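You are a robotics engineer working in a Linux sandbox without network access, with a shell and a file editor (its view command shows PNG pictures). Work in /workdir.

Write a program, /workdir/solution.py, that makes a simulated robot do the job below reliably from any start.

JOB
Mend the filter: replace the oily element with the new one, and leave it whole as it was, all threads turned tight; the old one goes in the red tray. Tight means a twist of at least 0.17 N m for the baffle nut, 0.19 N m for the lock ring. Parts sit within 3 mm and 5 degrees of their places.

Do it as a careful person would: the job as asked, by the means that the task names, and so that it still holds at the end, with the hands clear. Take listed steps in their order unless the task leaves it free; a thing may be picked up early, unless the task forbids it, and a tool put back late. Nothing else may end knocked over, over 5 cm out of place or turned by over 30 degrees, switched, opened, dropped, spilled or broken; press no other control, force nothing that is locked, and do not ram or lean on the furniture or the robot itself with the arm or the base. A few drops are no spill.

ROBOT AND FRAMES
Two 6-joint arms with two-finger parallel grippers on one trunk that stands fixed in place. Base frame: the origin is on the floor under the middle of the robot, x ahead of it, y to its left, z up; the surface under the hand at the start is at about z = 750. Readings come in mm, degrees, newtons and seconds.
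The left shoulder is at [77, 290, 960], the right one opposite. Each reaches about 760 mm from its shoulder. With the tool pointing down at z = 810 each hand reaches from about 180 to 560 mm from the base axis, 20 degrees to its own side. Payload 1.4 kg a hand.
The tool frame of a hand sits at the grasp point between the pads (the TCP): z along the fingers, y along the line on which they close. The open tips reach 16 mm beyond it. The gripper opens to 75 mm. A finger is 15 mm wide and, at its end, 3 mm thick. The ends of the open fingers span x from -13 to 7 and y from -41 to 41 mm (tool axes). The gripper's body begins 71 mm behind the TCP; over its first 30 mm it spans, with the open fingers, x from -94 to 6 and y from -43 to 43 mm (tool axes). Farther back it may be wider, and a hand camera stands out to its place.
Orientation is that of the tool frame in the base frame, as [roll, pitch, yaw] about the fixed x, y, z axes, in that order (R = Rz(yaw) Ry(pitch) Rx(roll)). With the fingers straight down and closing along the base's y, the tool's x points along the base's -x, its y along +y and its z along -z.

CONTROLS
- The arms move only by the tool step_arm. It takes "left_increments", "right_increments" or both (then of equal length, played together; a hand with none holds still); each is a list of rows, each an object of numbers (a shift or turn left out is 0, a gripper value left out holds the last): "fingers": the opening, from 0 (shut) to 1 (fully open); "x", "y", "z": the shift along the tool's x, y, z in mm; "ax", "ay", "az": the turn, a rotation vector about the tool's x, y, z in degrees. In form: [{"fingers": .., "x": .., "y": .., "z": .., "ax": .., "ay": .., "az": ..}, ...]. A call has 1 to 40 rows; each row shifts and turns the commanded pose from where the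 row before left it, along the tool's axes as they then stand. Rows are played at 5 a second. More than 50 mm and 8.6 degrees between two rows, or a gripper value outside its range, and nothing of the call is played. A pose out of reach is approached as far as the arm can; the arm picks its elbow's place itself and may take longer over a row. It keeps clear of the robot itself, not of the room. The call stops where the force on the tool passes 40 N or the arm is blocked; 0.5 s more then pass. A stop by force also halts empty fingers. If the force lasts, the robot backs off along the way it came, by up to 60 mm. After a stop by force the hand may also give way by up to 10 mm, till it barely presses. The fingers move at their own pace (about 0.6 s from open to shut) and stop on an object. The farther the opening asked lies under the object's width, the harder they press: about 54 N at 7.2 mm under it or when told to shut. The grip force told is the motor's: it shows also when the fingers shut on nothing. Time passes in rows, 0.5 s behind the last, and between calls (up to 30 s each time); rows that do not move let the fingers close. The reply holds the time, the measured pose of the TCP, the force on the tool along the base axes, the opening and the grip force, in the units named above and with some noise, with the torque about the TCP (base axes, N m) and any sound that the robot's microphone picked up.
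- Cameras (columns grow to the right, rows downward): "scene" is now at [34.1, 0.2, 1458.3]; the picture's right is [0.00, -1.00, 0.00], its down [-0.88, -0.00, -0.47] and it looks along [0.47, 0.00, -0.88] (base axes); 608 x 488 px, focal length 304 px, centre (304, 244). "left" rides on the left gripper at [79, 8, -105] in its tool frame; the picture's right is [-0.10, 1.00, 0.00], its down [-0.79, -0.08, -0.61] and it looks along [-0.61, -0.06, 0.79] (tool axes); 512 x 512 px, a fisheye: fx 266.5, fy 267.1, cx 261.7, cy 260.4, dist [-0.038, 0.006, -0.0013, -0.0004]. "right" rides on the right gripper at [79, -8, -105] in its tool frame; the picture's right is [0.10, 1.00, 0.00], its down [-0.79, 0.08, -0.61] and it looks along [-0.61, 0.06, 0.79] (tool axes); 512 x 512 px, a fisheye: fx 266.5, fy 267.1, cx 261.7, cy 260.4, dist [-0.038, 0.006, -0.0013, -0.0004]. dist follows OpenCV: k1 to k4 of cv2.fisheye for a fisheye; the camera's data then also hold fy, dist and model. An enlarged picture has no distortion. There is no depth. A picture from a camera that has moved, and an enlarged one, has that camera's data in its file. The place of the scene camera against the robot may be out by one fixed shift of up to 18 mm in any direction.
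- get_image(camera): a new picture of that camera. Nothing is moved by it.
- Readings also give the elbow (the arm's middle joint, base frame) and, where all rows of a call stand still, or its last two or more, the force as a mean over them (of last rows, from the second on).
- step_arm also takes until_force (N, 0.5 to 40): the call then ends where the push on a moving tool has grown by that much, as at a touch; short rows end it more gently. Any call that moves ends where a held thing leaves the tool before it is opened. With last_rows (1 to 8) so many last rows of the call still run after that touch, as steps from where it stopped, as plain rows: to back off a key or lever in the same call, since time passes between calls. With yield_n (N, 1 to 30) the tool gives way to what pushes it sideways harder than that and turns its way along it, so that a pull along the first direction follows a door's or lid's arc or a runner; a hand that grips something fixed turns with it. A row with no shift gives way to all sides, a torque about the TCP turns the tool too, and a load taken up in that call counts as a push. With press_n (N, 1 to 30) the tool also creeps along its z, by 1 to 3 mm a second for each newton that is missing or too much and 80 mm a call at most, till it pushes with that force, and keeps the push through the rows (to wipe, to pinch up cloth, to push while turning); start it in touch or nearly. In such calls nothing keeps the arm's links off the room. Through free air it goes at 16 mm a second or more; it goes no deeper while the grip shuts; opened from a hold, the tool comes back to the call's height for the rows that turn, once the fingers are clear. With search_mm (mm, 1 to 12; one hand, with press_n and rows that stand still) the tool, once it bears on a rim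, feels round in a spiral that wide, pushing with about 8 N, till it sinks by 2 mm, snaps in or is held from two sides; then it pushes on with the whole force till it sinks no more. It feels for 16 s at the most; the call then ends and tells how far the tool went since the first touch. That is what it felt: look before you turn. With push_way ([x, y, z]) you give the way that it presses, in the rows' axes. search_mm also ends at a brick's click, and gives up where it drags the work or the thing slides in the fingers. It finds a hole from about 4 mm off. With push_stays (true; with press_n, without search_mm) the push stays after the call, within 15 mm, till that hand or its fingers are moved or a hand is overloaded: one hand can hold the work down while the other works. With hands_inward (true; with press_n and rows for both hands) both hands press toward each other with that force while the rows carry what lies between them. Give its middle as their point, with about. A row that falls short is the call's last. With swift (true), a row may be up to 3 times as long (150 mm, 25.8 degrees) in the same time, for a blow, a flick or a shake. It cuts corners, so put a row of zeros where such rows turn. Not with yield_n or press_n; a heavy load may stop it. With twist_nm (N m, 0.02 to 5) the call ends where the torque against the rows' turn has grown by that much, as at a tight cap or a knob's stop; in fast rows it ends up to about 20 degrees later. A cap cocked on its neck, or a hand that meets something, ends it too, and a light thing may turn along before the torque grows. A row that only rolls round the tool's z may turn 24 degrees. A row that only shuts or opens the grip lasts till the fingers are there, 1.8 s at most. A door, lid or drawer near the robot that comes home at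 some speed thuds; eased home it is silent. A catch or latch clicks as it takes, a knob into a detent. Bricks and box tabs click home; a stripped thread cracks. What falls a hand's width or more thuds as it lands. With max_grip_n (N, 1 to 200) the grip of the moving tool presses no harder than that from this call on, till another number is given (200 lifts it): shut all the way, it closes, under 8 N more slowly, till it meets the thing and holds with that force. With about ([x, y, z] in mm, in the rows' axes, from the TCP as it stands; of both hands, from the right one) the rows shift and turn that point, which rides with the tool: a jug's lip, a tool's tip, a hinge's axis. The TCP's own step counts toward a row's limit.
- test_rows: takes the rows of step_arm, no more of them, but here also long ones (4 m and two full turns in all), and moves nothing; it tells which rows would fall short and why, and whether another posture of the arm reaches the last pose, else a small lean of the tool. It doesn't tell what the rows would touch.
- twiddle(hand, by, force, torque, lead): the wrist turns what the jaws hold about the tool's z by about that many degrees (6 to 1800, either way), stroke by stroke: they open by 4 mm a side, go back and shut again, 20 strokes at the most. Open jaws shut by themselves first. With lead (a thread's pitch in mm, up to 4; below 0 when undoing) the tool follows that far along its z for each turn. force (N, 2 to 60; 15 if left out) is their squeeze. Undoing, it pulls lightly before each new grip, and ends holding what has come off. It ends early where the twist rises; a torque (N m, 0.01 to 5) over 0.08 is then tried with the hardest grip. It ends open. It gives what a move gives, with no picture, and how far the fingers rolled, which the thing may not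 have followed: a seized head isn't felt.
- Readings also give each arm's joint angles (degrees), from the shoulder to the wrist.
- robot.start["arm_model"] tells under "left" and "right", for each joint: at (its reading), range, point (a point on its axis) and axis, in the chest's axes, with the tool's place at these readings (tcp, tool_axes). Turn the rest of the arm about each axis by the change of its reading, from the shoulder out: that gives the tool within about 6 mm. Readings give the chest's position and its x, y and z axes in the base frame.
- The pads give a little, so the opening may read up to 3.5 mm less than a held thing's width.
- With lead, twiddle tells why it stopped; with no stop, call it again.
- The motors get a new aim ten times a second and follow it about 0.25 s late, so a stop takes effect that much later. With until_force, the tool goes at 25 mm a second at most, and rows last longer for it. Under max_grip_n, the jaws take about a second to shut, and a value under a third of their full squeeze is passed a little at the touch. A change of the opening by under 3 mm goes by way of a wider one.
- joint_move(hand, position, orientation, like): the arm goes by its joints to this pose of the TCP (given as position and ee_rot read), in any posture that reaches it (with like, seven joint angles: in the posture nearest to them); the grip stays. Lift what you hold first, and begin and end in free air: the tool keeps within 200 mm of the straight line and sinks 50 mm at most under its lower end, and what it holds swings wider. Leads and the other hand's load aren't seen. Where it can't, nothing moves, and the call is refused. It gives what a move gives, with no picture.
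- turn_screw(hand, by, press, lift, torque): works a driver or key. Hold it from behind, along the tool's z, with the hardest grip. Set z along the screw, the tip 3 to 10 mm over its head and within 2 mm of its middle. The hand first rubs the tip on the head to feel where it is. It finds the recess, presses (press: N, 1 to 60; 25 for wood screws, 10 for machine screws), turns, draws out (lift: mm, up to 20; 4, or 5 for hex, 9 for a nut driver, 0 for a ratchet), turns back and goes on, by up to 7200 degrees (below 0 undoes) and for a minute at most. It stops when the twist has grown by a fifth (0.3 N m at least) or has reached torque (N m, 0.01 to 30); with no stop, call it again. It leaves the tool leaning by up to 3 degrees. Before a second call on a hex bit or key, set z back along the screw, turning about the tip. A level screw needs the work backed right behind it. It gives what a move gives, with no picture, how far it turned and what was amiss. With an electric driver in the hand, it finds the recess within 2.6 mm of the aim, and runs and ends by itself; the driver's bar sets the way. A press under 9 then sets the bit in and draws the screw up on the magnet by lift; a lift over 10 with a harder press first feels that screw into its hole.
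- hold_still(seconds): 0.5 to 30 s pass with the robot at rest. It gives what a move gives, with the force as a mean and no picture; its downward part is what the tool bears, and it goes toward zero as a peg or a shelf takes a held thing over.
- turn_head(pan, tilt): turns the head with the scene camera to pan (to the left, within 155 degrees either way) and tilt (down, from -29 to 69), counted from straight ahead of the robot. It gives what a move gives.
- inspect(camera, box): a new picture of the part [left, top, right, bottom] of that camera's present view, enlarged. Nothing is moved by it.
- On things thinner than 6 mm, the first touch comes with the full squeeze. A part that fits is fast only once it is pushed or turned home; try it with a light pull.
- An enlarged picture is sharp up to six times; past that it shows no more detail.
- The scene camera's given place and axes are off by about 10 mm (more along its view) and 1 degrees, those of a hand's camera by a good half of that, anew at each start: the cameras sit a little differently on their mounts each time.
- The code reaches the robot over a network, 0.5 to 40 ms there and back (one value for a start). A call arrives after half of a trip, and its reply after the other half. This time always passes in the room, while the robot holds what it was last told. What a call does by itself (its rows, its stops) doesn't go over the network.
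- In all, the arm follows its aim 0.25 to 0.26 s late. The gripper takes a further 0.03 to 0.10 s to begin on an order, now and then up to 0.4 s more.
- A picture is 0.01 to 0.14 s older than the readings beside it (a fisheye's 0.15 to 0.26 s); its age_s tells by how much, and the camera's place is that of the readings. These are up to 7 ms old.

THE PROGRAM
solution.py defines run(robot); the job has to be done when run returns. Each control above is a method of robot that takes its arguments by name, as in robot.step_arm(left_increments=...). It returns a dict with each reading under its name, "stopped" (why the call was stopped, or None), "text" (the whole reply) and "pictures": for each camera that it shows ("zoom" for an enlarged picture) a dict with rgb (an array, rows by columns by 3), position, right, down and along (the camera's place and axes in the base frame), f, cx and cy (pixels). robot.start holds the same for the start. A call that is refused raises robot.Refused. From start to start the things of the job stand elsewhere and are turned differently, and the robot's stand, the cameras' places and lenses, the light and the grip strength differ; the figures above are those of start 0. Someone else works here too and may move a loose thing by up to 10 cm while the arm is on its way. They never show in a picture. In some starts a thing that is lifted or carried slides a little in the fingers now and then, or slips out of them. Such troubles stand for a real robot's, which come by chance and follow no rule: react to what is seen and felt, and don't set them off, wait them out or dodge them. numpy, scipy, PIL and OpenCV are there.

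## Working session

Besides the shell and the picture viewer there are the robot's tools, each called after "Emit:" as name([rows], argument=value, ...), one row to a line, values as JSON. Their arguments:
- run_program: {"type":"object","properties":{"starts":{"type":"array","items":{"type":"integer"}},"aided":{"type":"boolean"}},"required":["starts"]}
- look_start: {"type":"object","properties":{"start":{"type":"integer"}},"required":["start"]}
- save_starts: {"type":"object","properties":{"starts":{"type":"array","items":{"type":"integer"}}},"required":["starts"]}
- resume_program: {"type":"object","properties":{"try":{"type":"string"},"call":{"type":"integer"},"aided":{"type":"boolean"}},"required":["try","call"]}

Start 0 reads:
clock: 0.0
left_position: [301.4, 141.4, 989.9]
left_ee_rot: [179.7, 0.3, -179.8]
left_contact_force: [0.0, 0.3, 0.4]
left_wrist_torque: [-0.01, 0.0, 0.01]
left_finger_gap: 74.6
left_gripper_force: 0.1
left_joint angles: [29.3, 11.8, 0.0, 89.2, 78.8, 90.4, 29.4]
left_elbow: [124.7, 262.9, 1217.6]
right_position: [316.1, -110.5, 990.3]
right_ee_rot: [-180.0, 0.5, -179.7]
right_contact_force: [-0.4, -0.3, 0.5]
right_wrist_torque: [-0.02, -0.03, -0.01]
right_finger_gap: 75.3
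right_gripper_force: 0.1
right_joint angles: [32.4, 18.0, 0.0, 81.2, 80.3, 90.3, 32.1]
right_elbow: [146.0, -246.2, 1210.4]
chest position: [-0.1, -0.2, 960.2]
chest axes: [[1.0, 0.0, 0.0], [0.0, 1.0, 0.0], [0.0, 0.0, 1.0]]
head pan, tilt: [0.1, 61.8]
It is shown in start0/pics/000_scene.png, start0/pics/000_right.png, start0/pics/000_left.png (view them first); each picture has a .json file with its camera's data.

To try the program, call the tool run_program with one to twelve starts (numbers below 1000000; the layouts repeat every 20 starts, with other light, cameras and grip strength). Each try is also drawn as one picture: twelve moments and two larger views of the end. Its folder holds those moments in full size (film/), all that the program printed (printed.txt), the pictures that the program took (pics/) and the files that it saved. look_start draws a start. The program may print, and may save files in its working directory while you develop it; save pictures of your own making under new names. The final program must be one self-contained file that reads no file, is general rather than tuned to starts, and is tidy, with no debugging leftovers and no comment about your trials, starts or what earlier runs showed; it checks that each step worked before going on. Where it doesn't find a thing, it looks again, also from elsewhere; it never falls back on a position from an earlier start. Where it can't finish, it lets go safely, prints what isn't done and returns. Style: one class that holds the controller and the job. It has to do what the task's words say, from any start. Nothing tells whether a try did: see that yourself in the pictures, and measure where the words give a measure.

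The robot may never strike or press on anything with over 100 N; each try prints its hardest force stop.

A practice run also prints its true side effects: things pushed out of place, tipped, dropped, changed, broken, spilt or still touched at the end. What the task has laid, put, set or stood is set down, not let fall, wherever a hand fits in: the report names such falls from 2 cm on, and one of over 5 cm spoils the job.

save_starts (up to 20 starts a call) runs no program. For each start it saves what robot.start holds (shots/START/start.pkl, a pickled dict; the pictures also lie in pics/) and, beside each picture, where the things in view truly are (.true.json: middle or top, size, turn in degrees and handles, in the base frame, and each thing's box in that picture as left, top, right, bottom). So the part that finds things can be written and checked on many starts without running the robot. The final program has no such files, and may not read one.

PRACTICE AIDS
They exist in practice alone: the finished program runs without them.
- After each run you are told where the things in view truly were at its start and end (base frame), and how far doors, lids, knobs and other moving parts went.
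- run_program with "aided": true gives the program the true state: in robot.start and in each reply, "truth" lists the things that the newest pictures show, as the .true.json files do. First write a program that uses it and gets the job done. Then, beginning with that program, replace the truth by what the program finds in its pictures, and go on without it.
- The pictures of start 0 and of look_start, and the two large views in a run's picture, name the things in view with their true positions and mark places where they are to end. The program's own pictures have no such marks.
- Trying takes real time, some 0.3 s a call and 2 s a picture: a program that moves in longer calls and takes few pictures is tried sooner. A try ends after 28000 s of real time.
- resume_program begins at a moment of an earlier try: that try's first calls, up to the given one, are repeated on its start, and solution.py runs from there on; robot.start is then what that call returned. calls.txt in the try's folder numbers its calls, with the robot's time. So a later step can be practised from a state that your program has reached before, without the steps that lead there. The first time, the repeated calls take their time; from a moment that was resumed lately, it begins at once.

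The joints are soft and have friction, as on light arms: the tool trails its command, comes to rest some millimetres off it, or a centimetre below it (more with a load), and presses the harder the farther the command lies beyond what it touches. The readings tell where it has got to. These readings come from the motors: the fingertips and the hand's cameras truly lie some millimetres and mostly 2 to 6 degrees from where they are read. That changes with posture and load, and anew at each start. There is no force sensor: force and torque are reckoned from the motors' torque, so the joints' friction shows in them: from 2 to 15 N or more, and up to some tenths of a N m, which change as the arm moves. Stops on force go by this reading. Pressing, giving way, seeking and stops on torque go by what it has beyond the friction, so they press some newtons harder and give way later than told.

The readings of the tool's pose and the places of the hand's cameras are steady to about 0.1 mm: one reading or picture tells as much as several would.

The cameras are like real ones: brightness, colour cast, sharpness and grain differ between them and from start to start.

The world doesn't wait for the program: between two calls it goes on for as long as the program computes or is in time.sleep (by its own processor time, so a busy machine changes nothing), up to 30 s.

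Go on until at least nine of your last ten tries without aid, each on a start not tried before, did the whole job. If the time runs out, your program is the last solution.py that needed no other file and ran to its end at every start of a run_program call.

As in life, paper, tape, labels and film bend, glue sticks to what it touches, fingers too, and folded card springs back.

```bash
cd /workdir; ls -laR . | head -50; for f in start0/pics/*.json; do echo $f; cat $f; echo; done; nproc; free -g; python3 --version
```

```text
.:
total 16
drwxr-xr-x  4 agent agent 4096 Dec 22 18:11 .
drwxr-xr-x 22 root  root  4096 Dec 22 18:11 ..
drwxr-xr-x  2 agent agent 4096 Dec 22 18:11 pics
drwxr-xr-x  3 agent agent 4096 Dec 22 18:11 start0

./pics:
total 8
drwxr-xr-x 2 agent agent 4096 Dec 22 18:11 .
drwxr-xr-x 4 agent agent 4096 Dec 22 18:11 ..

./start0:
total 12
drwxr-xr-x 3 agent agent 4096 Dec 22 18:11 .
drwxr-xr-x 4 agent agent 4096 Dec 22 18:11 ..
drwxr-xr-x 2 agent agent 4096 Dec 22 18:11 pics

./start0/pics:
total 1076
drwxr-xr-x 2 agent agent   4096 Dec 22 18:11 .
drwxr-xr-x 3 agent agent   4096 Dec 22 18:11 ..
-rw-r--r-- 1 agent agent    272 Jan  1  1970 000_left.json
-rw-r--r-- 1 agent agent 341685 Jan  1  1970 000_left.png
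-rw-r--r-- 1 agent agent    273 Jan  1  1970 000_right.json
-rw-r--r-- 1 agent agent 325671 Jan  1  1970 000_right.png
-rw-r--r-- 1 agent agent    190 Jan  1  1970 000_scene.json
-rw-r--r-- 1 agent agent 409441 Jan  1  1970 000_scene.png
start0/pics/000_left.json
{"position": [222.2, 147.6, 1094.8], "right": [0.0963, 0.9954, 0.0049], "down": [0.784, -0.0789, 0.6158], "along": [0.6133, -0.0555, -0.7879], "f": 266.5, "cx": 261.7, "cy": 260.4, "fy": 267.1, "dist": [-0.038, 0.006, -0.0013, -0.0004], "model": "fisheye", "age_s": 0.169}
start0/pics/000_right.json
{"position": [235.2, -119.4, 1093.7], "right": [-0.1013, 0.9949, -0.0016], "down": [0.7815, 0.0806, 0.6187], "along": [0.6157, 0.0614, -0.7856], "f": 266.5, "cx": 261.7, "cy": 260.4, "fy": 267.1, "dist": [-0.038, 0.006, -0.0013, -0.0004], "model": "fisheye", "age_s": 0.19}
start0/pics/000_scene.json
{"position": [34.1, 0.2, 1458.3], "right": [0.0019, -1.0, 0.0], "down": [-0.8814, -0.0017, -0.4724], "along": [0.4724, 0.0009, -0.8814], "f": 303.7, "cx": 304.0, "cy": 244.0, "age_s": 0.087}
2
               total        used        free      shared  buff/cache   available
Mem:               3           0           3           0           0           3
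Swap:              0           0           0
Python 3.13.15
```

View /workdir/start0/pics/000_scene.png

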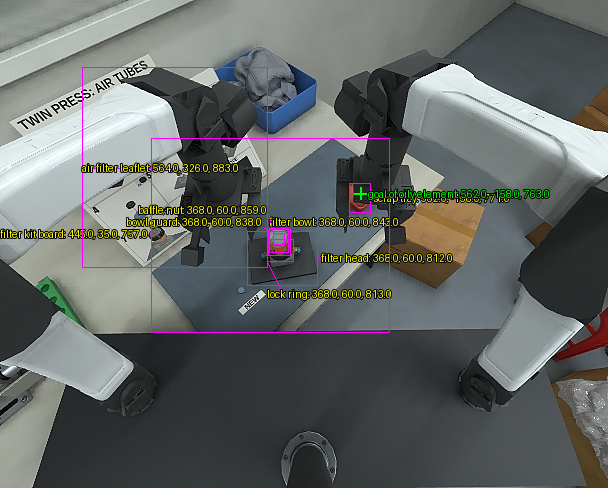

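View /workdir/start0/pics/000_right.png

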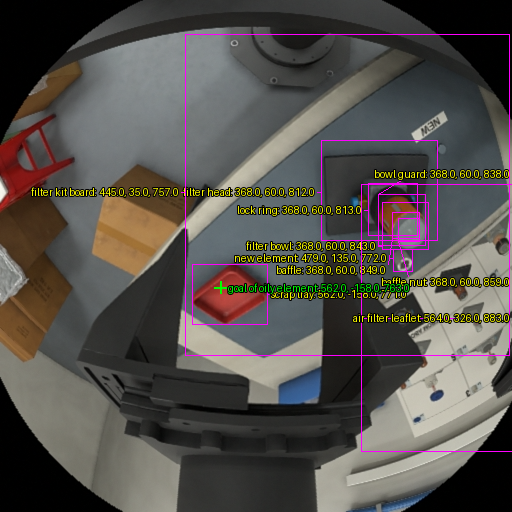

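View /workdir/start0/pics/000_left.png

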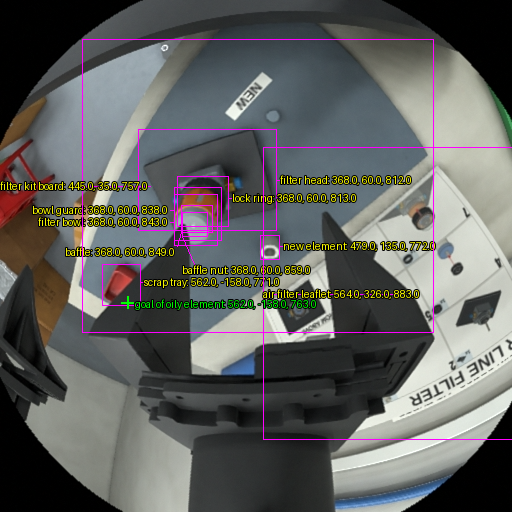

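Emit:
save_starts(starts=[0,1,2,3,4,5,6,7,8,9,10,11,12,13,14,15,16,17,18,19])

```text
shots/0: start.pkl, pics/000_scene.true.json, pics/000_right.true.json, pics/000_left.true.json
shots/1: start.pkl, pics/000_scene.true.json, pics/000_right.true.json, pics/000_left.true.json
shots/2: start.pkl, pics/000_scene.true.json, pics/000_right.true.json, pics/000_left.true.json
shots/3: start.pkl, pics/000_scene.true.json, pics/000_right.true.json, pics/000_left.true.json
shots/4: start.pkl, pics/000_scene.true.json, pics/000_right.true.json, pics/000_left.true.json
shots/5: start.pkl, pics/000_scene.true.json, pics/000_right.true.json, pics/000_left.true.json
shots/6: start.pkl, pics/000_scene.true.json, pics/000_right.true.json, pics/000_left.true.json
shots/7: start.pkl, pics/000_scene.true.json, pics/000_right.true.json, pics/000_left.true.json
shots/8: start.pkl, pics/000_scene.true.json, pics/000_right.true.json, pics/000_left.true.json
shots/9: start.pkl, pics/000_scene.true.json, pics/000_right.true.json, pics/000_left.true.json
shots/10: start.pkl, pics/000_scene.true.json, pics/000_right.true.json, pics/000_left.true.json
shots/11: start.pkl, pics/000_scene.true.json, pics/000_right.true.json, pics/000_left.true.json
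shots/12: start.pkl, pics/000_scene.true.json, pics/000_right.true.json, pics/000_left.true.json
shots/13: start.pkl, pics/000_scene.true.json, pics/000_right.true.json, pics/000_left.true.json
shots/14: start.pkl, pics/000_scene.true.json, pics/000_right.true.json, pics/000_left.true.json
shots/15: start.pkl, pics/000_scene.true.json, pics/000_right.true.json, pics/000_left.true.json
shots/16: start.pkl, pics/000_scene.true.json, pics/000_right.true.json, pics/000_left.true.json
shots/17: start.pkl, pics/000_scene.true.json, pics/000_right.true.json, pics/000_left.true.json
shots/18: start.pkl, pics/000_scene.true.json, pics/000_right.true.json, pics/000_left.true.json
shots/19: start.pkl, pics/000_scene.true.json, pics/000_right.true.json, pics/000_left.true.json
```

```bash
cd /workdir; ls -R shots/0; for c in scene left right; do echo; cat shots/0/pics/000_$c.true.json; done; python3 -c "
import pickle
d=pickle.load(open('shots/0/start.pkl','rb'))
for k,v in d.items():
    if k=='pictures':
        for c,p in v.items(): print(c,{a:(b if a!='rgb' else b.shape) for a,b in p.items()})
    else: print(k,':',v)
"; pip list 2>/dev/null
```

```text
shots/0:
pics
start.pkl

shots/0/pics:
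000_left.json
000_left.png
000_left.true.json
000_right.json
000_right.png
000_right.true.json
000_scene.json
000_scene.png
000_scene.true.json

{"time_s": 0.0, "things": [{"name": "filter head", "centre": [368.0, 60.0, 812.0], "size": [160.0, 120.0, 107.0], "yaw": -80.0, "tilt": 0, "foot_top_z": [759.0, 866.0], "box": [247, 231, 317, 285]}, {"name": "new element", "centre": [479.0, 135.0, 772.0], "size": [28.0, 28.0, 26.0], "yaw": 27.0, "tilt": 0, "foot_top_z": [759.0, 785.0]}, {"name": "baffle", "centre": [368.0, 60.0, 849.0], "size": [34.0, 34.0, 8.0], "yaw": -80.0, "tilt": 0, "foot_top_z": [845.0, 853.0]}, {"name": "filter bowl", "centre": [368.0, 60.0, 843.0], "size": [47.0, 47.0, 60.0], "yaw": -80.0, "tilt": 0, "foot_top_z": [813.0, 873.0], "box": [269, 228, 288, 252]}, {"name": "bowl guard", "centre": [368.0, 60.0, 838.0], "size": [52.0, 52.0, 44.0], "yaw": -80.0, "tilt": 0, "foot_top_z": [816.0, 860.0], "box": [268, 229, 290, 255]}, {"name": "baffle nut", "centre": [368.0, 60.0, 859.0], "size": [25.0, 25.0, 12.0], "yaw": -80.0, "tilt": 0, "foot_top_z": [853.0, 865.0], "box": [273, 233, 284, 244]}, {"name": "lock ring", "centre": [368.0, 60.0, 813.0], "size": [60.0, 60.0, 20.0], "yaw": -80.0, "tilt": 0, "foot_top_z": [803.0, 823.0], "box": [267, 239, 293, 261]}, {"name": "red tray", "top": [562.0, -158.0, 763.0], "size": [94.0, 68.0], "yaw": -46.0}, {"name": "filter kit board", "centre": [445.0, 35.0, 757.0], "size": [660.0, 320.0, 14.0], "yaw": -46.0, "tilt": 0, "foot_top_z": [750.0, 764.0], "box": [151, 138, 389, 332]}, {"name": "scrap tray", "centre": [562.0, -158.0, 771.0], "size": [110.0, 85.0, 25.0], "yaw": -46.0, "tilt": 0, "foot_top_z": [759.0, 784.0], "box": [349, 183, 370, 212]}, {"name": "air filter leaflet", "centre": [564.0, 326.0, 883.0], "size": [420.0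, 193.0, 265.0], "yaw": -45.0, "tilt": 0, "foot_top_z": [750.0, 1015.0], "box": [82, 67, 267, 267]}]}
{"time_s": 0.0, "things": [{"name": "filter head", "centre": [368.0, 60.0, 812.0], "size": [160.0, 120.0, 107.0], "yaw": -80.0, "tilt": 0, "foot_top_z": [759.0, 866.0], "box": [138, 129, 276, 230]}, {"name": "new element", "centre": [479.0, 135.0, 772.0], "size": [28.0, 28.0, 26.0], "yaw": 27.0, "tilt": 0, "foot_top_z": [759.0, 785.0], "box": [260, 235, 279, 259]}, {"name": "baffle", "centre": [368.0, 60.0, 849.0], "size": [34.0, 34.0, 8.0], "yaw": -80.0, "tilt": 0, "foot_top_z": [845.0, 853.0], "box": [181, 205, 212, 232]}, {"name": "filter bowl", "centre": [368.0, 60.0, 843.0], "size": [47.0, 47.0, 60.0], "yaw": -80.0, "tilt": 0, "foot_top_z": [813.0, 873.0], "box": [174, 194, 217, 245]}, {"name": "bowl guard", "centre": [368.0, 60.0, 838.0], "size": [52.0, 52.0, 44.0], "yaw": -80.0, "tilt": 0, "foot_top_z": [816.0, 860.0], "box": [174, 187, 221, 240]}, {"name": "baffle nut", "centre": [368.0, 60.0, 859.0], "size": [25.0, 25.0, 12.0], "yaw": -80.0, "tilt": 0, "foot_top_z": [853.0, 865.0], "box": [182, 212, 207, 236]}, {"name": "lock ring", "centre": [368.0, 60.0, 813.0], "size": [60.0, 60.0, 20.0], "yaw": -80.0, "tilt": 0, "foot_top_z": [803.0, 823.0], "box": [177, 176, 228, 226]}, {"name": "red tray", "top": [562.0, -158.0, 763.0], "size": [94.0, 68.0], "yaw": -46.0}, {"name": "filter kit board", "centre": [445.0, 35.0, 757.0], "size": [660.0, 320.0, 14.0], "yaw": -46.0, "tilt": 0, "foot_top_z": [750.0, 764.0], "box": [82, 39, 433, 332]}, {"name": "scrap tray", "centre": [562.0, -158.0, 771.0], "size": [110.0, 85.0, 25.0], "yaw": -46.0, "tilt": 0, "foot_top_z": [759.0, 784.0], "box": [102, 264, 140, 305]}, {"name": "air filter leaflet", "centre": [564.0, 326.0, 883.0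], "size": [420.0, 193.0, 265.0], "yaw": -45.0, "tilt": 0, "foot_top_z": [750.0, 1015.0], "box": [263, 147, 541, 439]}]}
{"time_s": 0.0, "things": [{"name": "filter head", "centre": [368.0, 60.0, 812.0], "size": [160.0, 120.0, 107.0], "yaw": -80.0, "tilt": 0, "foot_top_z": [759.0, 866.0], "box": [321, 140, 437, 240]}, {"name": "new element", "centre": [479.0, 135.0, 772.0], "size": [28.0, 28.0, 26.0], "yaw": 27.0, "tilt": 0, "foot_top_z": [759.0, 785.0], "box": [393, 249, 412, 271]}, {"name": "baffle", "centre": [368.0, 60.0, 849.0], "size": [34.0, 34.0, 8.0], "yaw": -80.0, "tilt": 0, "foot_top_z": [845.0, 853.0], "box": [392, 212, 419, 238]}, {"name": "filter bowl", "centre": [368.0, 60.0, 843.0], "size": [47.0, 47.0, 60.0], "yaw": -80.0, "tilt": 0, "foot_top_z": [813.0, 873.0], "box": [382, 202, 428, 249]}, {"name": "bowl guard", "centre": [368.0, 60.0, 838.0], "size": [52.0, 52.0, 44.0], "yaw": -80.0, "tilt": 0, "foot_top_z": [816.0, 860.0], "box": [378, 194, 425, 245]}, {"name": "baffle nut", "centre": [368.0, 60.0, 859.0], "size": [25.0, 25.0, 12.0], "yaw": -80.0, "tilt": 0, "foot_top_z": [853.0, 865.0], "box": [398, 218, 419, 241]}, {"name": "lock ring", "centre": [368.0, 60.0, 813.0], "size": [60.0, 60.0, 20.0], "yaw": -80.0, "tilt": 0, "foot_top_z": [803.0, 823.0], "box": [368, 183, 417, 235]}, {"name": "red tray", "top": [562.0, -158.0, 763.0], "size": [94.0, 68.0], "yaw": -46.0}, {"name": "filter kit board", "centre": [445.0, 35.0, 757.0], "size": [660.0, 320.0, 14.0], "yaw": -46.0, "tilt": 0, "foot_top_z": [750.0, 764.0], "box": [185, 34, 509, 355]}, {"name": "scrap tray", "centre": [562.0, -158.0, 771.0], "size": [110.0, 85.0, 25.0], "yaw": -46.0, "tilt": 0, "foot_top_z": [759.0, 784.0], "box": [192, 264, 267, 324]}, {"name": "air filter leaflet", "centre": [564.0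, 326.0, 883.0], "size": [420.0, 193.0, 265.0], "yaw": -45.0, "tilt": 0, "foot_top_z": [750.0, 1015.0], "box": [361, 184, 549, 451]}]}stopped : None
text : clock: 0.0
left_position: [301.4, 141.4, 989.9]
left_ee_rot: [179.7, 0.3, -179.8]
left_contact_force: [0.0, 0.3, 0.4]
left_wrist_torque: [-0.01, 0.0, 0.01]
left_finger_gap: 74.6
left_gripper_force: 0.1
left_joint angles: [29.3, 11.8, 0.0, 89.2, 78.8, 90.4, 29.4]
left_elbow: [124.7, 262.9, 1217.6]
right_position: [316.1, -110.5, 990.3]
right_ee_rot: [-180.0, 0.5, -179.7]
right_contact_force: [-0.4, -0.3, 0.5]
right_wrist_torque: [-0.02, -0.03, -0.01]
right_finger_gap: 75.3
right_gripper_force: 0.1
right_joint angles: [32.4, 18.0, 0.0, 81.2, 80.3, 90.3, 32.1]
right_elbow: [146.0, -246.2, 1210.4]
chest position: [-0.1, -0.2, 960.2]
chest axes: [[1.0, 0.0, 0.0], [0.0, 1.0, 0.0], [0.0, 0.0, 1.0]]
head pan, tilt: [0.1, 61.8]
clock : 0.0
left_position : [301.4, 141.4, 989.9]
left_ee_rot : [179.7, 0.3, -179.8]
left_contact_force : [0.0, 0.3, 0.4]
left_wrist_torque : [-0.01, 0.0, 0.01]
left_finger_gap : 74.6
left_gripper_force : 0.1
left_joint angles : [29.3, 11.8, 0.0, 89.2, 78.8, 90.4, 29.4]
left_elbow : [124.7, 262.9, 1217.6]
right_position : [316.1, -110.5, 990.3]
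right_ee_rot : [-180.0, 0.5, -179.7]
right_contact_force : [-0.4, -0.3, 0.5]
right_wrist_torque : [-0.02, -0.03, -0.01]
right_finger_gap : 75.3
right_gripper_force : 0.1
right_joint angles : [32.4, 18.0, 0.0, 81.2, 80.3, 90.3, 32.1]
right_elbow : [146.0, -246.2, 1210.4]
chest position : [-0.1, -0.2, 960.2]
chest axes : [[1.0, 0.0, 0.0], [0.0, 1.0, 0.0], [0.0, 0.0, 1.0]]
head pan, tilt : [0.1, 61.8]
scene {'position': array([3.4100e+01, 2.0000e-01, 1.4583e+03]), 'right': array([ 0.0019, -1.    ,  0.    ]), 'down': array([-0.8814, -0.0017, -0.4724]), 'along': array([ 0.4724,  0.0009, -0.8814]), 'f': 303.7, 'cx': 304.0, 'cy': 244.0, 'age_s': 0.087, 'rgb': (488, 608, 3)}
right {'position': array([ 235.2, -119.4, 1093.7]), 'right': array([-0.1013,  0.9949, -0.0016]), 'down': array([0.7815, 0.0806, 0.6187]), 'along': array([ 0.6157,  0.0614, -0.7856]), 'f': 266.5, 'cx': 261.7, 'cy': 260.4, 'fy': 267.1, 'dist': array([-0.038 ,  0.006 , -0.0013, -0.0004]), 'model': 'fisheye', 'age_s': 0.19, 'rgb': (512, 512, 3)}
left {'position': array([ 222.2,  147.6, 1094.8]), 'right': array([0.0963, 0.9954, 0.0049]), 'down': array([ 0.784 , -0.0789,  0.6158]), 'along': array([ 0.6133, -0.0555, -0.7879]), 'f': 266.5, 'cx': 261.7, 'cy': 260.4, 'fy': 267.1, 'dist': array([-0.038 ,  0.006 , -0.0013, -0.0004]), 'model': 'fisheye', 'age_s': 0.169, 'rgb': (512, 512, 3)}
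arm_model : {'left': {'at': [29.25, 11.84, 0.0, 89.21, 78.82, 90.43, 29.41], 'range': [[-148.0, 173.0], [-88.0, 118.0], [0.0, 0.0], [2.0, 175.0], [-88.0, 88.0], [2.0, 178.0], [-118.0, 118.0]], 'point': [[60.0, 300.0, -40.9], [77.4, 290.2, 0.0], [77.4, 290.2, 0.0], [124.7, 263.7, 258.4], [344.5, 140.6, 270.3], [379.2, 121.2, 196.4], [344.9, 140.7, 161.0]], 'axis': [[0.0, 0.0, -1.0], [0.4887, 0.8725, 0.0], [0.0, 0.0, 0.0], [0.4887, 0.8725, 0.0], [0.4887, 0.8725, 0.0], [0.8725, -0.4887, 0.0023], [-0.0056, -0.0054, 1.0]], 'slides': [False, False, False, False, False, False, False], 'tcp': [301.6, 141.3, 29.8], 'tool_axes': [[-1.0, -0.0026, -0.0056], [-0.0027, 1.0, 0.0054], [0.0056, 0.0054, -1.0]]}, 'right': {'at': [32.43, 18.0, 0.0, 81.23, 80.33, 90.27, 32.12], 'range': [[-148.0, 173.0], [-88.0, 118.0], [0.0, 0.0], [2.0, 175.0], [-88.0, 88.0], [2.0, 178.0], [-118.0, 118.0]], 'point': [[60.0, -300.0, -40.9], [76.9, -289.3, 0.0], [76.9, -289.3, 0.0], [145.7, -245.5, 251.1], [358.0, -110.7, 271.0], [391.8, -89.2, 197.3], [358.8, -110.4, 161.7]], 'axis': [[0.0, 0.0, 1.0], [-0.5362, 0.8441, 0.0], [0.0, 0.0, 0.0], [-0.5362, 0.8441, 0.0], [-0.5362, 0.8441, 0.0], [-0.844, -0.5362, -0.0076], [0.0089, 0.0002, -1.0]], 'slides': [False, False, False, False, False, False, False], 'tcp': [316.0, -110.6, 30.3], 'tool_axes': [[-0.9999, -0.0054, -0.0089], [-0.0054, 1.0, 0.0001], [0.0089, 0.0002, -1.0]]}}
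```

```bash
cd /workdir; python3 -c "
import json,glob
for s in range(20):
    T={}
    for c in ['scene','left','right']:
        for t in json.load(open(f'shots/{s}/pics/000_{c}.true.json'))['things']:
            T[t['name']]=t
    print(s,' | '.join(f\"{n}:{T[n].get('centre',T[n].get('top'))} {T[n]['yaw']}\" for n in ['filter head','new element','scrap tray','filter kit board','air filter leaflet'] if n in T))
    print('     ', {n:(T[n]['size'],T[n].get('foot_top_z')) for n in T if n not in ['filter kit board','air filter leaflet','red tray']})
"; python3 -m pip list 2>/dev/null; python3 -c "import cv2,scipy,numpy,PIL;print(cv2.__version__,scipy.__version__,numpy.__version__,PIL.__version__)"; python3 -c "import torch" ; python3 -c "import matplotlib"; python3 -c "import sklearn"; which gcc g++ cc
```

```text
0 filter head:[368.0, 60.0, 812.0] -80.0 | new element:[479.0, 135.0, 772.0] 27.0 | scrap tray:[562.0, -158.0, 771.0] -46.0 | filter kit board:[445.0, 35.0, 757.0] -46.0 | air filter leaflet:[564.0, 326.0, 883.0] -45.0
      {'filter head': ([160.0, 120.0, 107.0], [759.0, 866.0]), 'new element': ([28.0, 28.0, 26.0], [759.0, 785.0]), 'baffle': ([34.0, 34.0, 8.0], [845.0, 853.0]), 'filter bowl': ([47.0, 47.0, 60.0], [813.0, 873.0]), 'bowl guard': ([52.0, 52.0, 44.0], [816.0, 860.0]), 'baffle nut': ([25.0, 25.0, 12.0], [853.0, 865.0]), 'lock ring': ([60.0, 60.0, 20.0], [803.0, 823.0]), 'scrap tray': ([110.0, 85.0, 25.0], [759.0, 784.0])}
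1 filter head:[366.0, 65.0, 812.0] -44.0 | new element:[364.0, 214.0, 772.0] -1.0 | scrap tray:[549.0, -147.0, 771.0] -46.0 | filter kit board:[432.0, 46.0, 757.0] -46.0 | air filter leaflet:[615.0, 304.0, 883.0] -45.0
      {'filter head': ([160.0, 120.0, 107.0], [759.0, 866.0]), 'new element': ([28.0, 28.0, 26.0], [759.0, 785.0]), 'baffle': ([34.0, 34.0, 8.0], [845.0, 853.0]), 'filter bowl': ([47.0, 47.0, 60.0], [813.0, 873.0]), 'bowl guard': ([52.0, 52.0, 44.0], [816.0, 860.0]), 'baffle nut': ([25.0, 25.0, 12.0], [853.0, 865.0]), 'lock ring': ([60.0, 60.0, 20.0], [803.0, 823.0]), 'scrap tray': ([110.0, 85.0, 25.0], [759.0, 784.0])}
2 filter head:[310.0, 142.0, 812.0] -42.0 | new element:[209.0, 258.0, 772.0] 43.0 | scrap tray:[448.0, -56.0, 771.0] -45.0 | filter kit board:[329.0, 135.0, 757.0] -45.0 | air filter leaflet:[509.0, 410.0, 883.0] -45.0
      {'filter head': ([160.0, 120.0, 107.0], [759.0, 866.0]), 'new element': ([28.0, 28.0, 26.0], [759.0, 785.0]), 'baffle': ([34.0, 34.0, 8.0], [845.0, 853.0]), 'filter bowl': ([47.0, 47.0, 60.0], [813.0, 873.0]), 'bowl guard': ([52.0, 52.0, 44.0], [816.0, 860.0]), 'baffle nut': ([25.0, 25.0, 12.0], [853.0, 865.0]), 'lock ring': ([60.0, 60.0, 20.0], [803.0, 823.0]), 'scrap tray': ([110.0, 85.0, 25.0], [759.0, 784.0])}
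3 filter head:[434.0, 57.0, 812.0] -56.0 | new element:[355.0, 233.0, 772.0] -86.0 | scrap tray:[544.0, -79.0, 771.0] -45.0 | filter kit board:[425.0, 112.0, 757.0] -45.0 | air filter leaflet:[617.0, 370.0, 883.0] -45.0
      {'filter head': ([160.0, 120.0, 107.0], [759.0, 866.0]), 'new element': ([28.0, 28.0, 26.0], [759.0, 785.0]), 'filter bowl': ([47.0, 47.0, 60.0], [813.0, 873.0]), 'bowl guard': ([52.0, 52.0, 44.0], [816.0, 860.0]), 'baffle nut': ([25.0, 25.0, 12.0], [853.0, 865.0]), 'lock ring': ([60.0, 60.0, 20.0], [803.0, 823.0]), 'scrap tray': ([110.0, 85.0, 25.0], [759.0, 784.0])}
4 filter head:[440.0, 68.0, 812.0] -52.0 | new element:[434.0, 261.0, 772.0] -135.0 | scrap tray:[587.0, -91.0, 771.0] -44.0 | filter kit board:[464.0, 99.0, 757.0] -44.0 | air filter leaflet:[650.0, 339.0, 883.0] -45.0
      {'filter head': ([160.0, 120.0, 107.0], [759.0, 866.0]), 'new element': ([28.0, 28.0, 26.0], [759.0, 785.0]), 'baffle': ([34.0, 34.0, 8.0], [845.0, 853.0]), 'filter bowl': ([47.0, 47.0, 60.0], [813.0, 873.0]), 'bowl guard': ([52.0, 52.0, 44.0], [816.0, 860.0]), 'baffle nut': ([25.0, 25.0, 12.0], [853.0, 865.0]), 'lock ring': ([60.0, 60.0, 20.0], [803.0, 823.0]), 'scrap tray': ([110.0, 85.0, 25.0], [759.0, 784.0])}
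5 filter head:[353.0, 146.0, 812.0] -54.0 | new element:[265.0, 288.0, 772.0] 54.0 | scrap tray:[522.0, -96.0, 771.0] -43.0 | filter kit board:[397.0, 92.0, 757.0] -43.0 | air filter leaflet:[580.0, 339.0, 883.0] -45.0
      {'filter head': ([160.0, 120.0, 107.0], [759.0, 866.0]), 'new element': ([28.0, 28.0, 26.0], [759.0, 785.0]), 'baffle': ([34.0, 34.0, 8.0], [845.0, 853.0]), 'filter bowl': ([47.0, 47.0, 60.0], [813.0, 873.0]), 'bowl guard': ([52.0, 52.0, 44.0], [816.0, 860.0]), 'baffle nut': ([25.0, 25.0, 12.0], [853.0, 865.0]), 'lock ring': ([60.0, 60.0, 20.0], [803.0, 823.0]), 'scrap tray': ([110.0, 85.0, 25.0], [759.0, 784.0])}
6 filter head:[445.0, 95.0, 812.0] -13.0 | new element:[395.0, 264.0, 772.0] -36.0 | scrap tray:[545.0, -49.0, 771.0] -45.0 | filter kit board:[424.0, 141.0, 757.0] -45.0 | air filter leaflet:[565.0, 400.0, 883.0] -44.0
      {'filter head': ([160.0, 120.0, 107.0], [759.0, 866.0]), 'new element': ([28.0, 28.0, 26.0], [759.0, 785.0]), 'baffle': ([34.0, 34.0, 8.0], [845.0, 853.0]), 'filter bowl': ([47.0, 47.0, 60.0], [813.0, 873.0]), 'bowl guard': ([52.0, 52.0, 44.0], [816.0, 860.0]), 'baffle nut': ([25.0, 25.0, 12.0], [853.0, 865.0]), 'lock ring': ([60.0, 60.0, 20.0], [803.0, 823.0]), 'scrap tray': ([110.0, 85.0, 25.0], [759.0, 784.0])}
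7 filter head:[409.0, -25.0, 812.0] -64.0 | new element:[316.0, 165.0, 772.0] 15.0 | scrap tray:[550.0, -205.0, 771.0] -45.0 | filter kit board:[430.0, -14.0, 757.0] -45.0 | air filter leaflet:[544.0, 304.0, 883.0] -45.0
      {'filter head': ([160.0, 120.0, 107.0], [759.0, 866.0]), 'new element': ([28.0, 28.0, 26.0], [759.0, 785.0]), 'baffle': ([34.0, 34.0, 8.0], [845.0, 853.0]), 'filter bowl': ([47.0, 47.0, 60.0], [813.0, 873.0]), 'bowl guard': ([52.0, 52.0, 44.0], [816.0, 860.0]), 'baffle nut': ([25.0, 25.0, 12.0], [853.0, 865.0]), 'lock ring': ([60.0, 60.0, 20.0], [803.0, 823.0]), 'scrap tray': ([110.0, 85.0, 25.0], [759.0, 784.0])}
8 filter head:[373.0, 85.0, 812.0] -38.0 | new element:[258.0, 284.0, 772.0] 116.0 | scrap tray:[505.0, -101.0, 771.0] -45.0 | filter kit board:[384.0, 89.0, 757.0] -45.0 | air filter leaflet:[544.0, 375.0, 883.0] -45.0
      {'filter head': ([160.0, 120.0, 107.0], [759.0, 866.0]), 'new element': ([28.0, 28.0, 26.0], [759.0, 785.0]), 'baffle': ([34.0, 34.0, 8.0], [845.0, 853.0]), 'filter bowl': ([47.0, 47.0, 60.0], [813.0, 873.0]), 'bowl guard': ([52.0, 52.0, 44.0], [816.0, 860.0]), 'baffle nut': ([25.0, 25.0, 12.0], [853.0, 865.0]), 'lock ring': ([60.0, 60.0, 20.0], [803.0, 823.0]), 'scrap tray': ([110.0, 85.0, 25.0], [759.0, 784.0])}
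9 filter head:[488.0, 50.0, 812.0] 2.0 | new element:[420.0, 181.0, 772.0] 89.0 | scrap tray:[630.0, -161.0, 771.0] -45.0 | filter kit board:[510.0, 30.0, 757.0] -45.0 | air filter leaflet:[686.0, 304.0, 883.0] -45.0
      {'filter head': ([160.0, 120.0, 107.0], [759.0, 866.0]), 'new element': ([28.0, 28.0, 26.0], [759.0, 785.0]), 'filter bowl': ([47.0, 47.0, 60.0], [813.0, 873.0]), 'bowl guard': ([52.0, 52.0, 44.0], [816.0, 860.0]), 'baffle nut': ([25.0, 25.0, 12.0], [853.0, 865.0]), 'lock ring': ([60.0, 60.0, 20.0], [803.0, 823.0]), 'scrap tray': ([110.0, 85.0, 25.0], [759.0, 784.0])}
10 filter head:[354.0, 40.0, 812.0] -47.0 | new element:[224.0, 228.0, 772.0] 149.0 | scrap tray:[497.0, -159.0, 771.0] -44.0 | filter kit board:[373.0, 30.0, 757.0] -44.0 | air filter leaflet:[522.0, 288.0, 883.0] -46.0
      {'filter head': ([160.0, 120.0, 107.0], [759.0, 866.0]), 'new element': ([28.0, 28.0, 26.0], [759.0, 785.0]), 'baffle': ([34.0, 34.0, 8.0], [845.0, 853.0]), 'filter bowl': ([47.0, 47.0, 60.0], [813.0, 873.0]), 'bowl guard': ([52.0, 52.0, 44.0], [816.0, 860.0]), 'baffle nut': ([25.0, 25.0, 12.0], [853.0, 865.0]), 'lock ring': ([60.0, 60.0, 20.0], [803.0, 823.0]), 'scrap tray': ([110.0, 85.0, 25.0], [759.0, 784.0])}
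11 filter head:[372.0, 254.0, 812.0] -21.0 | new element:[202.0, 387.0, 772.0] 72.0 | scrap tray:[483.0, 5.0, 771.0] -43.0 | filter kit board:[357.0, 193.0, 757.0] -43.0 | air filter leaflet:[544.0, 445.0, 883.0] -45.0
      {'filter head': ([160.0, 120.0, 107.0], [759.0, 866.0]), 'new element': ([28.0, 28.0, 26.0], [759.0, 785.0]), 'baffle': ([34.0, 34.0, 8.0], [845.0, 853.0]), 'filter bowl': ([47.0, 47.0, 60.0], [813.0, 873.0]), 'bowl guard': ([52.0, 52.0, 44.0], [816.0, 860.0]), 'baffle nut': ([25.0, 25.0, 12.0], [853.0, 865.0]), 'lock ring': ([60.0, 60.0, 20.0], [803.0, 823.0]), 'scrap tray': ([110.0, 85.0, 25.0], [759.0, 784.0])}
12 filter head:[373.0, 110.0, 812.0] -24.0 | new element:[225.0, 53.0, 772.0] -89.0 | scrap tray:[499.0, -174.0, 771.0] -46.0 | filter kit board:[384.0, 20.0, 757.0] -46.0 | air filter leaflet:[580.0, 268.0, 883.0] -45.0
      {'filter head': ([160.0, 120.0, 107.0], [759.0, 866.0]), 'new element': ([28.0, 28.0, 26.0], [759.0, 785.0]), 'baffle': ([34.0, 34.0, 8.0], [845.0, 853.0]), 'filter bowl': ([47.0, 47.0, 60.0], [813.0, 873.0]), 'bowl guard': ([52.0, 52.0, 44.0], [816.0, 860.0]), 'baffle nut': ([25.0, 25.0, 12.0], [853.0, 865.0]), 'lock ring': ([60.0, 60.0, 20.0], [803.0, 823.0]), 'scrap tray': ([110.0, 85.0, 25.0], [759.0, 784.0])}
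13 filter head:[458.0, -122.0, 812.0] -50.0 | new element:[506.0, 45.0, 772.0] 13.0 | scrap tray:[584.0, -256.0, 771.0] -47.0 | filter kit board:[470.0, -61.0, 757.0] -47.0 | air filter leaflet:[580.0, 268.0, 883.0] -45.0
      {'filter head': ([160.0, 120.0, 107.0], [759.0, 866.0]), 'new element': ([28.0, 28.0, 26.0], [759.0, 785.0]), 'filter bowl': ([47.0, 47.0, 60.0], [813.0, 873.0]), 'bowl guard': ([52.0, 52.0, 44.0], [816.0, 860.0]), 'lock ring': ([60.0, 60.0, 20.0], [803.0, 823.0]), 'scrap tray': ([110.0, 85.0, 25.0], [759.0, 784.0])}
14 filter head:[399.0, 91.0, 812.0] -35.0 | new element:[496.0, 143.0, 772.0] 130.0 | scrap tray:[607.0, -109.0, 771.0] -44.0 | filter kit board:[484.0, 80.0, 757.0] -44.0 | air filter leaflet:[650.0, 339.0, 883.0] -45.0
      {'filter head': ([160.0, 120.0, 107.0], [759.0, 866.0]), 'new element': ([28.0, 28.0, 26.0], [759.0, 785.0]), 'baffle': ([34.0, 34.0, 8.0], [845.0, 853.0]), 'filter bowl': ([47.0, 47.0, 60.0], [813.0, 873.0]), 'bowl guard': ([52.0, 52.0, 44.0], [816.0, 860.0]), 'baffle nut': ([25.0, 25.0, 12.0], [853.0, 865.0]), 'lock ring': ([60.0, 60.0, 20.0], [803.0, 823.0]), 'scrap tray': ([110.0, 85.0, 25.0], [759.0, 784.0])}
15 filter head:[443.0, 98.0, 812.0] -99.0 | new element:[572.0, 162.0, 772.0] 44.0 | scrap tray:[577.0, -96.0, 771.0] -46.0 | filter kit board:[461.0, 97.0, 757.0] -46.0 | air filter leaflet:[650.0, 339.0, 883.0] -45.0
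      {'filter head': ([160.0, 120.0, 107.0], [759.0, 866.0]), 'new element': ([28.0, 28.0, 26.0], [759.0, 785.0]), 'filter bowl': ([47.0, 47.0, 60.0], [813.0, 873.0]), 'bowl guard': ([52.0, 52.0, 44.0], [816.0, 860.0]), 'lock ring': ([60.0, 60.0, 20.0], [803.0, 823.0]), 'scrap tray': ([110.0, 85.0, 25.0], [759.0, 784.0])}
16 filter head:[396.0, 22.0, 812.0] -53.0 | new element:[291.0, 137.0, 772.0] 28.0 | scrap tray:[505.0, -159.0, 771.0] -46.0 | filter kit board:[388.0, 34.0, 757.0] -46.0 | air filter leaflet:[509.0, 339.0, 883.0] -45.0
      {'filter head': ([160.0, 120.0, 107.0], [759.0, 866.0]), 'new element': ([28.0, 28.0, 26.0], [759.0, 785.0]), 'baffle': ([34.0, 34.0, 8.0], [845.0, 853.0]), 'filter bowl': ([47.0, 47.0, 60.0], [813.0, 873.0]), 'bowl guard': ([52.0, 52.0, 44.0], [816.0, 860.0]), 'baffle nut': ([25.0, 25.0, 12.0], [853.0, 865.0]), 'lock ring': ([60.0, 60.0, 20.0], [803.0, 823.0]), 'scrap tray': ([110.0, 85.0, 25.0], [759.0, 784.0])}
17 filter head:[427.0, 54.0, 812.0] -52.0 | new element:[487.0, 139.0, 772.0] 13.0 | scrap tray:[551.0, -61.0, 771.0] -43.0 | filter kit board:[423.0, 126.0, 757.0] -43.0 | air filter leaflet:[598.0, 363.0, 883.0] -45.0
      {'filter head': ([160.0, 120.0, 107.0], [759.0, 866.0]), 'new element': ([28.0, 28.0, 26.0], [759.0, 785.0]), 'baffle': ([34.0, 34.0, 8.0], [845.0, 853.0]), 'filter bowl': ([47.0, 47.0, 60.0], [813.0, 873.0]), 'bowl guard': ([52.0, 52.0, 44.0], [816.0, 860.0]), 'baffle nut': ([25.0, 25.0, 12.0], [853.0, 865.0]), 'lock ring': ([60.0, 60.0, 20.0], [803.0, 823.0]), 'scrap tray': ([110.0, 85.0, 25.0], [759.0, 784.0])}
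18 filter head:[359.0, 6.0, 812.0] -46.0 | new element:[240.0, 89.0, 772.0] -160.0 | scrap tray:[477.0, -145.0, 771.0] -46.0 | filter kit board:[361.0, 48.0, 757.0] -46.0 | air filter leaflet:[544.0, 304.0, 883.0] -45.0
      {'filter head': ([160.0, 120.0, 107.0], [759.0, 866.0]), 'new element': ([28.0, 28.0, 26.0], [759.0, 785.0]), 'baffle': ([34.0, 34.0, 8.0], [845.0, 853.0]), 'filter bowl': ([47.0, 47.0, 60.0], [813.0, 873.0]), 'bowl guard': ([52.0, 52.0, 44.0], [816.0, 860.0]), 'baffle nut': ([25.0, 25.0, 12.0], [853.0, 865.0]), 'lock ring': ([60.0, 60.0, 20.0], [803.0, 823.0]), 'scrap tray': ([110.0, 85.0, 25.0], [759.0, 784.0])}
19 filter head:[435.0, 264.0, 812.0] -61.0 | new element:[324.0, 152.0, 772.0] -107.0 | scrap tray:[548.0, -10.0, 771.0] -46.0 | filter kit board:[430.0, 182.0, 757.0] -46.0 | air filter leaflet:[615.0, 445.0, 883.0] -45.0
      {'filter head': ([160.0, 120.0, 107.0], [759.0, 866.0]), 'new element': ([28.0, 28.0, 26.0], [759.0, 785.0]), 'baffle': ([34.0, 34.0, 8.0], [845.0, 853.0]), 'filter bowl': ([47.0, 47.0, 60.0], [813.0, 873.0]), 'bowl guard': ([52.0, 52.0, 44.0], [816.0, 860.0]), 'baffle nut': ([25.0, 25.0, 12.0], [853.0, 865.0]), 'lock ring': ([60.0, 60.0, 20.0], [803.0, 823.0]), 'scrap tray': ([110.0, 85.0, 25.0], [759.0, 784.0])}
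4.12.0 1.16.1 2.3.5 12.3.0Traceback (most recent call last):
  File "<string>", line 1, in <module>
    import torch
ModuleNotFoundError: No module named 'torch'
Traceback (most recent call last):
  File "<string>", line 1, in <module>
    import matplotlib
ModuleNotFoundError: No module named 'matplotlib'
Traceback (most recent call last):
  File "<string>", line 1, in <module>
    import sklearn
ModuleNotFoundError: No module named 'sklearn'
which: no gcc in (/usr/local/sbin:/usr/local/bin:/usr/sbin:/usr/bin:/sbin:/bin)
which: no g++ in (/usr/local/sbin:/usr/local/bin:/usr/sbin:/usr/bin:/sbin:/bin)
which: no cc in (/usr/local/sbin:/usr/local/bin:/usr/sbin:/usr/bin:/sbin:/bin)
```

```bash
cd /workdir; mkdir -p v; python3 -c "
import pickle,numpy as np
from PIL import Image
for g in range(3):
  ims=[]
  for s in range(g*6,g*6+6):
    d=pickle.load(open(f'shots/{s}/start.pkl','rb'))
    ims.append(d['pictures']['scene']['rgb'])
  Image.fromarray(np.vstack([np.hstack(ims[:3]),np.hstack(ims[3:])])).save(f'v/scenes{g}.png')
"
```

```text
(no output)
```

View /workdir/v/scenes0.png

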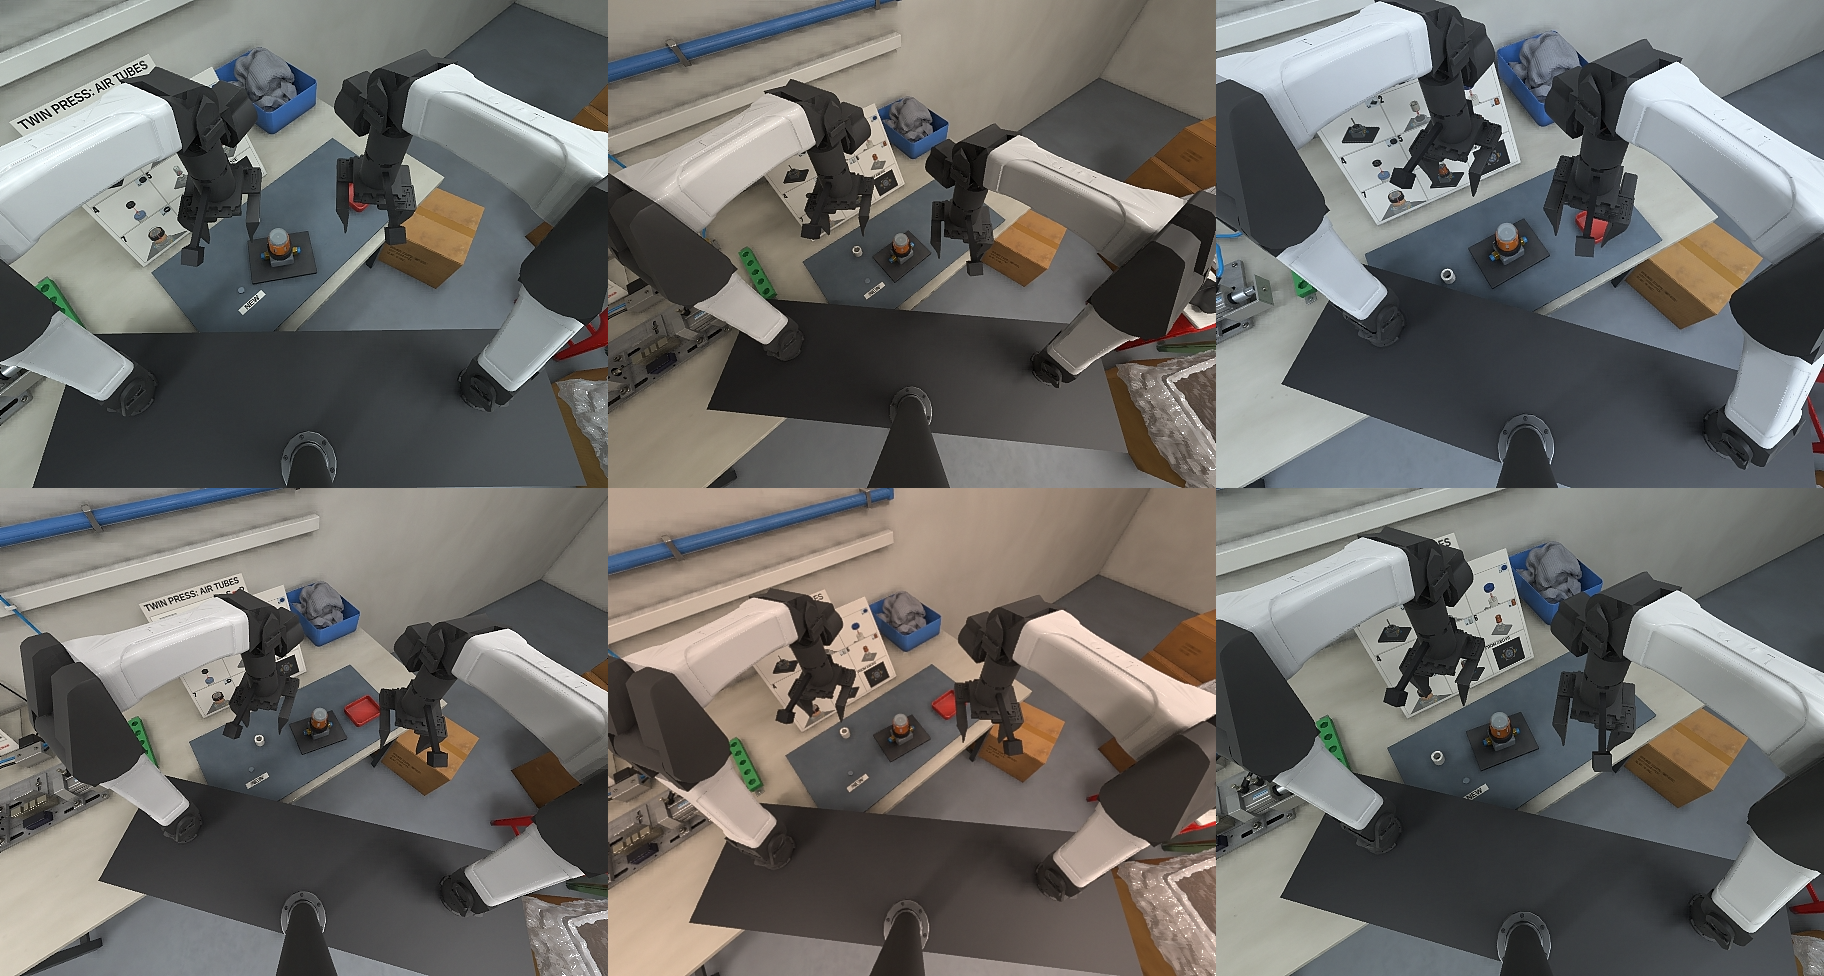

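```bash
cd /workdir; cat > lib0.py <<'EOF'
import numpy as np, cv2, pickle
from scipy.spatial.transform import Rotation as Rot
from PIL import Image
def R_of(e): return Rot.from_euler('xyz',e,degrees=True).as_matrix()
def down(yaw): return R_of([180,0,180+yaw])
def project(p,P):
    P=np.atleast_2d(P)-p['position']
    c=np.stack([P@p['right'],P@p['down'],P@p['along']],1)
    if p.get('model')=='fisheye':
        r=np.hypot(c[:,0],c[:,1]);t=np.arctan2(r,c[:,2]);k=p['dist']
        td=t*(1+k[0]*t**2+k[1]*t**4+k[2]*t**6+k[3]*t**8);s=td/np.maximum(r,1e-9)
        return np.stack([p['cx']+p['f']*s*c[:,0],p['cy']+p['fy']*s*c[:,1]],1)
    return np.stack([p['cx']+p['f']*c[:,0]/c[:,2],p['cy']+p.get('fy',p['f'])*c[:,1]/c[:,2]],1)
class B:
    def __init__(s,robot):
        s.r=robot;s.last=robot.start
    def pose(s,h): return np.array(s.last[h+'_position'],float),R_of(s.last[h+'_ee_rot'])
    def do(s,name,**k):
        r=getattr(s.r,name)(**k)
        if 'left_position' in r: s.last=r
        return r
    def rows(s,h,p,R,step=30,ang=8,**extra):
        p0,R0=s.pose(h);rv=Rot.from_matrix(R0.T@R).as_rotvec()
        n=int(max(1,np.ceil(np.linalg.norm(p-p0)/step),np.ceil(np.degrees(np.linalg.norm(rv))/ang)))
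        out=[];Rc=R0
        for i in range(n):
            d=Rc.T@(p-p0)/n;a=np.degrees(rv)/n
            out.append(dict(x=d[0],y=d[1],z=d[2],ax=a[0],ay=a[1],az=a[2],**extra));Rc=Rc@Rot.from_rotvec(rv/n).as_matrix()
        return [{k:float(v) for k,v in r.items()} for r in out]
    def go(s,h,p,R,step=30,**k):
        return s.do('step_arm',**{h+'_increments':s.rows(h,np.array(p,float),R,step)},**k)
    def zoom(s,cam,pic,P,half):
        u=project(pic,np.array(P,float))[0]
        return s.do('inspect',camera=cam,box=[int(u[0]-half),int(u[1]-half),int(u[0]+half),int(u[1]+half)])
EOF
cat lib0.py > solution.py; cat >> solution.py <<'EOF'
def run(robot):
    b=B(robot)
    print(robot.start.get('truth'))
    r=b.go('left',[230,400,1030],down(0));print(r['text']);print(r.keys(),r['pictures'].keys())
    r=b.go('right',[280,-330,1030],down(0));print(r['text'])
    r=b.do('turn_head',pan=25,tilt=48);print(r['text'],r['pictures'].keys())
    r=b.do('get_image',camera='scene');print(r['text'],r.keys())
    pic=r['pictures']['scene']
    r=b.zoom('scene',pic,[564,326,883],110);print(r['text'],{k:v for k,v in r['pictures']['zoom'].items() if k!='rgb'},r['pictures']['zoom']['rgb'].shape)
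    for dx in (-130,0,130):
        for dz in (-60,60):
            b.zoom('scene',pic,[564+dx*.7+dz*.5,326-dx*.7+dz*.5,883+dz],45)
    b.zoom('scene',pic,[368,60,820],45)
    b.zoom('scene',pic,[479,135,772],45)
EOF
```

```text
(no output)
```

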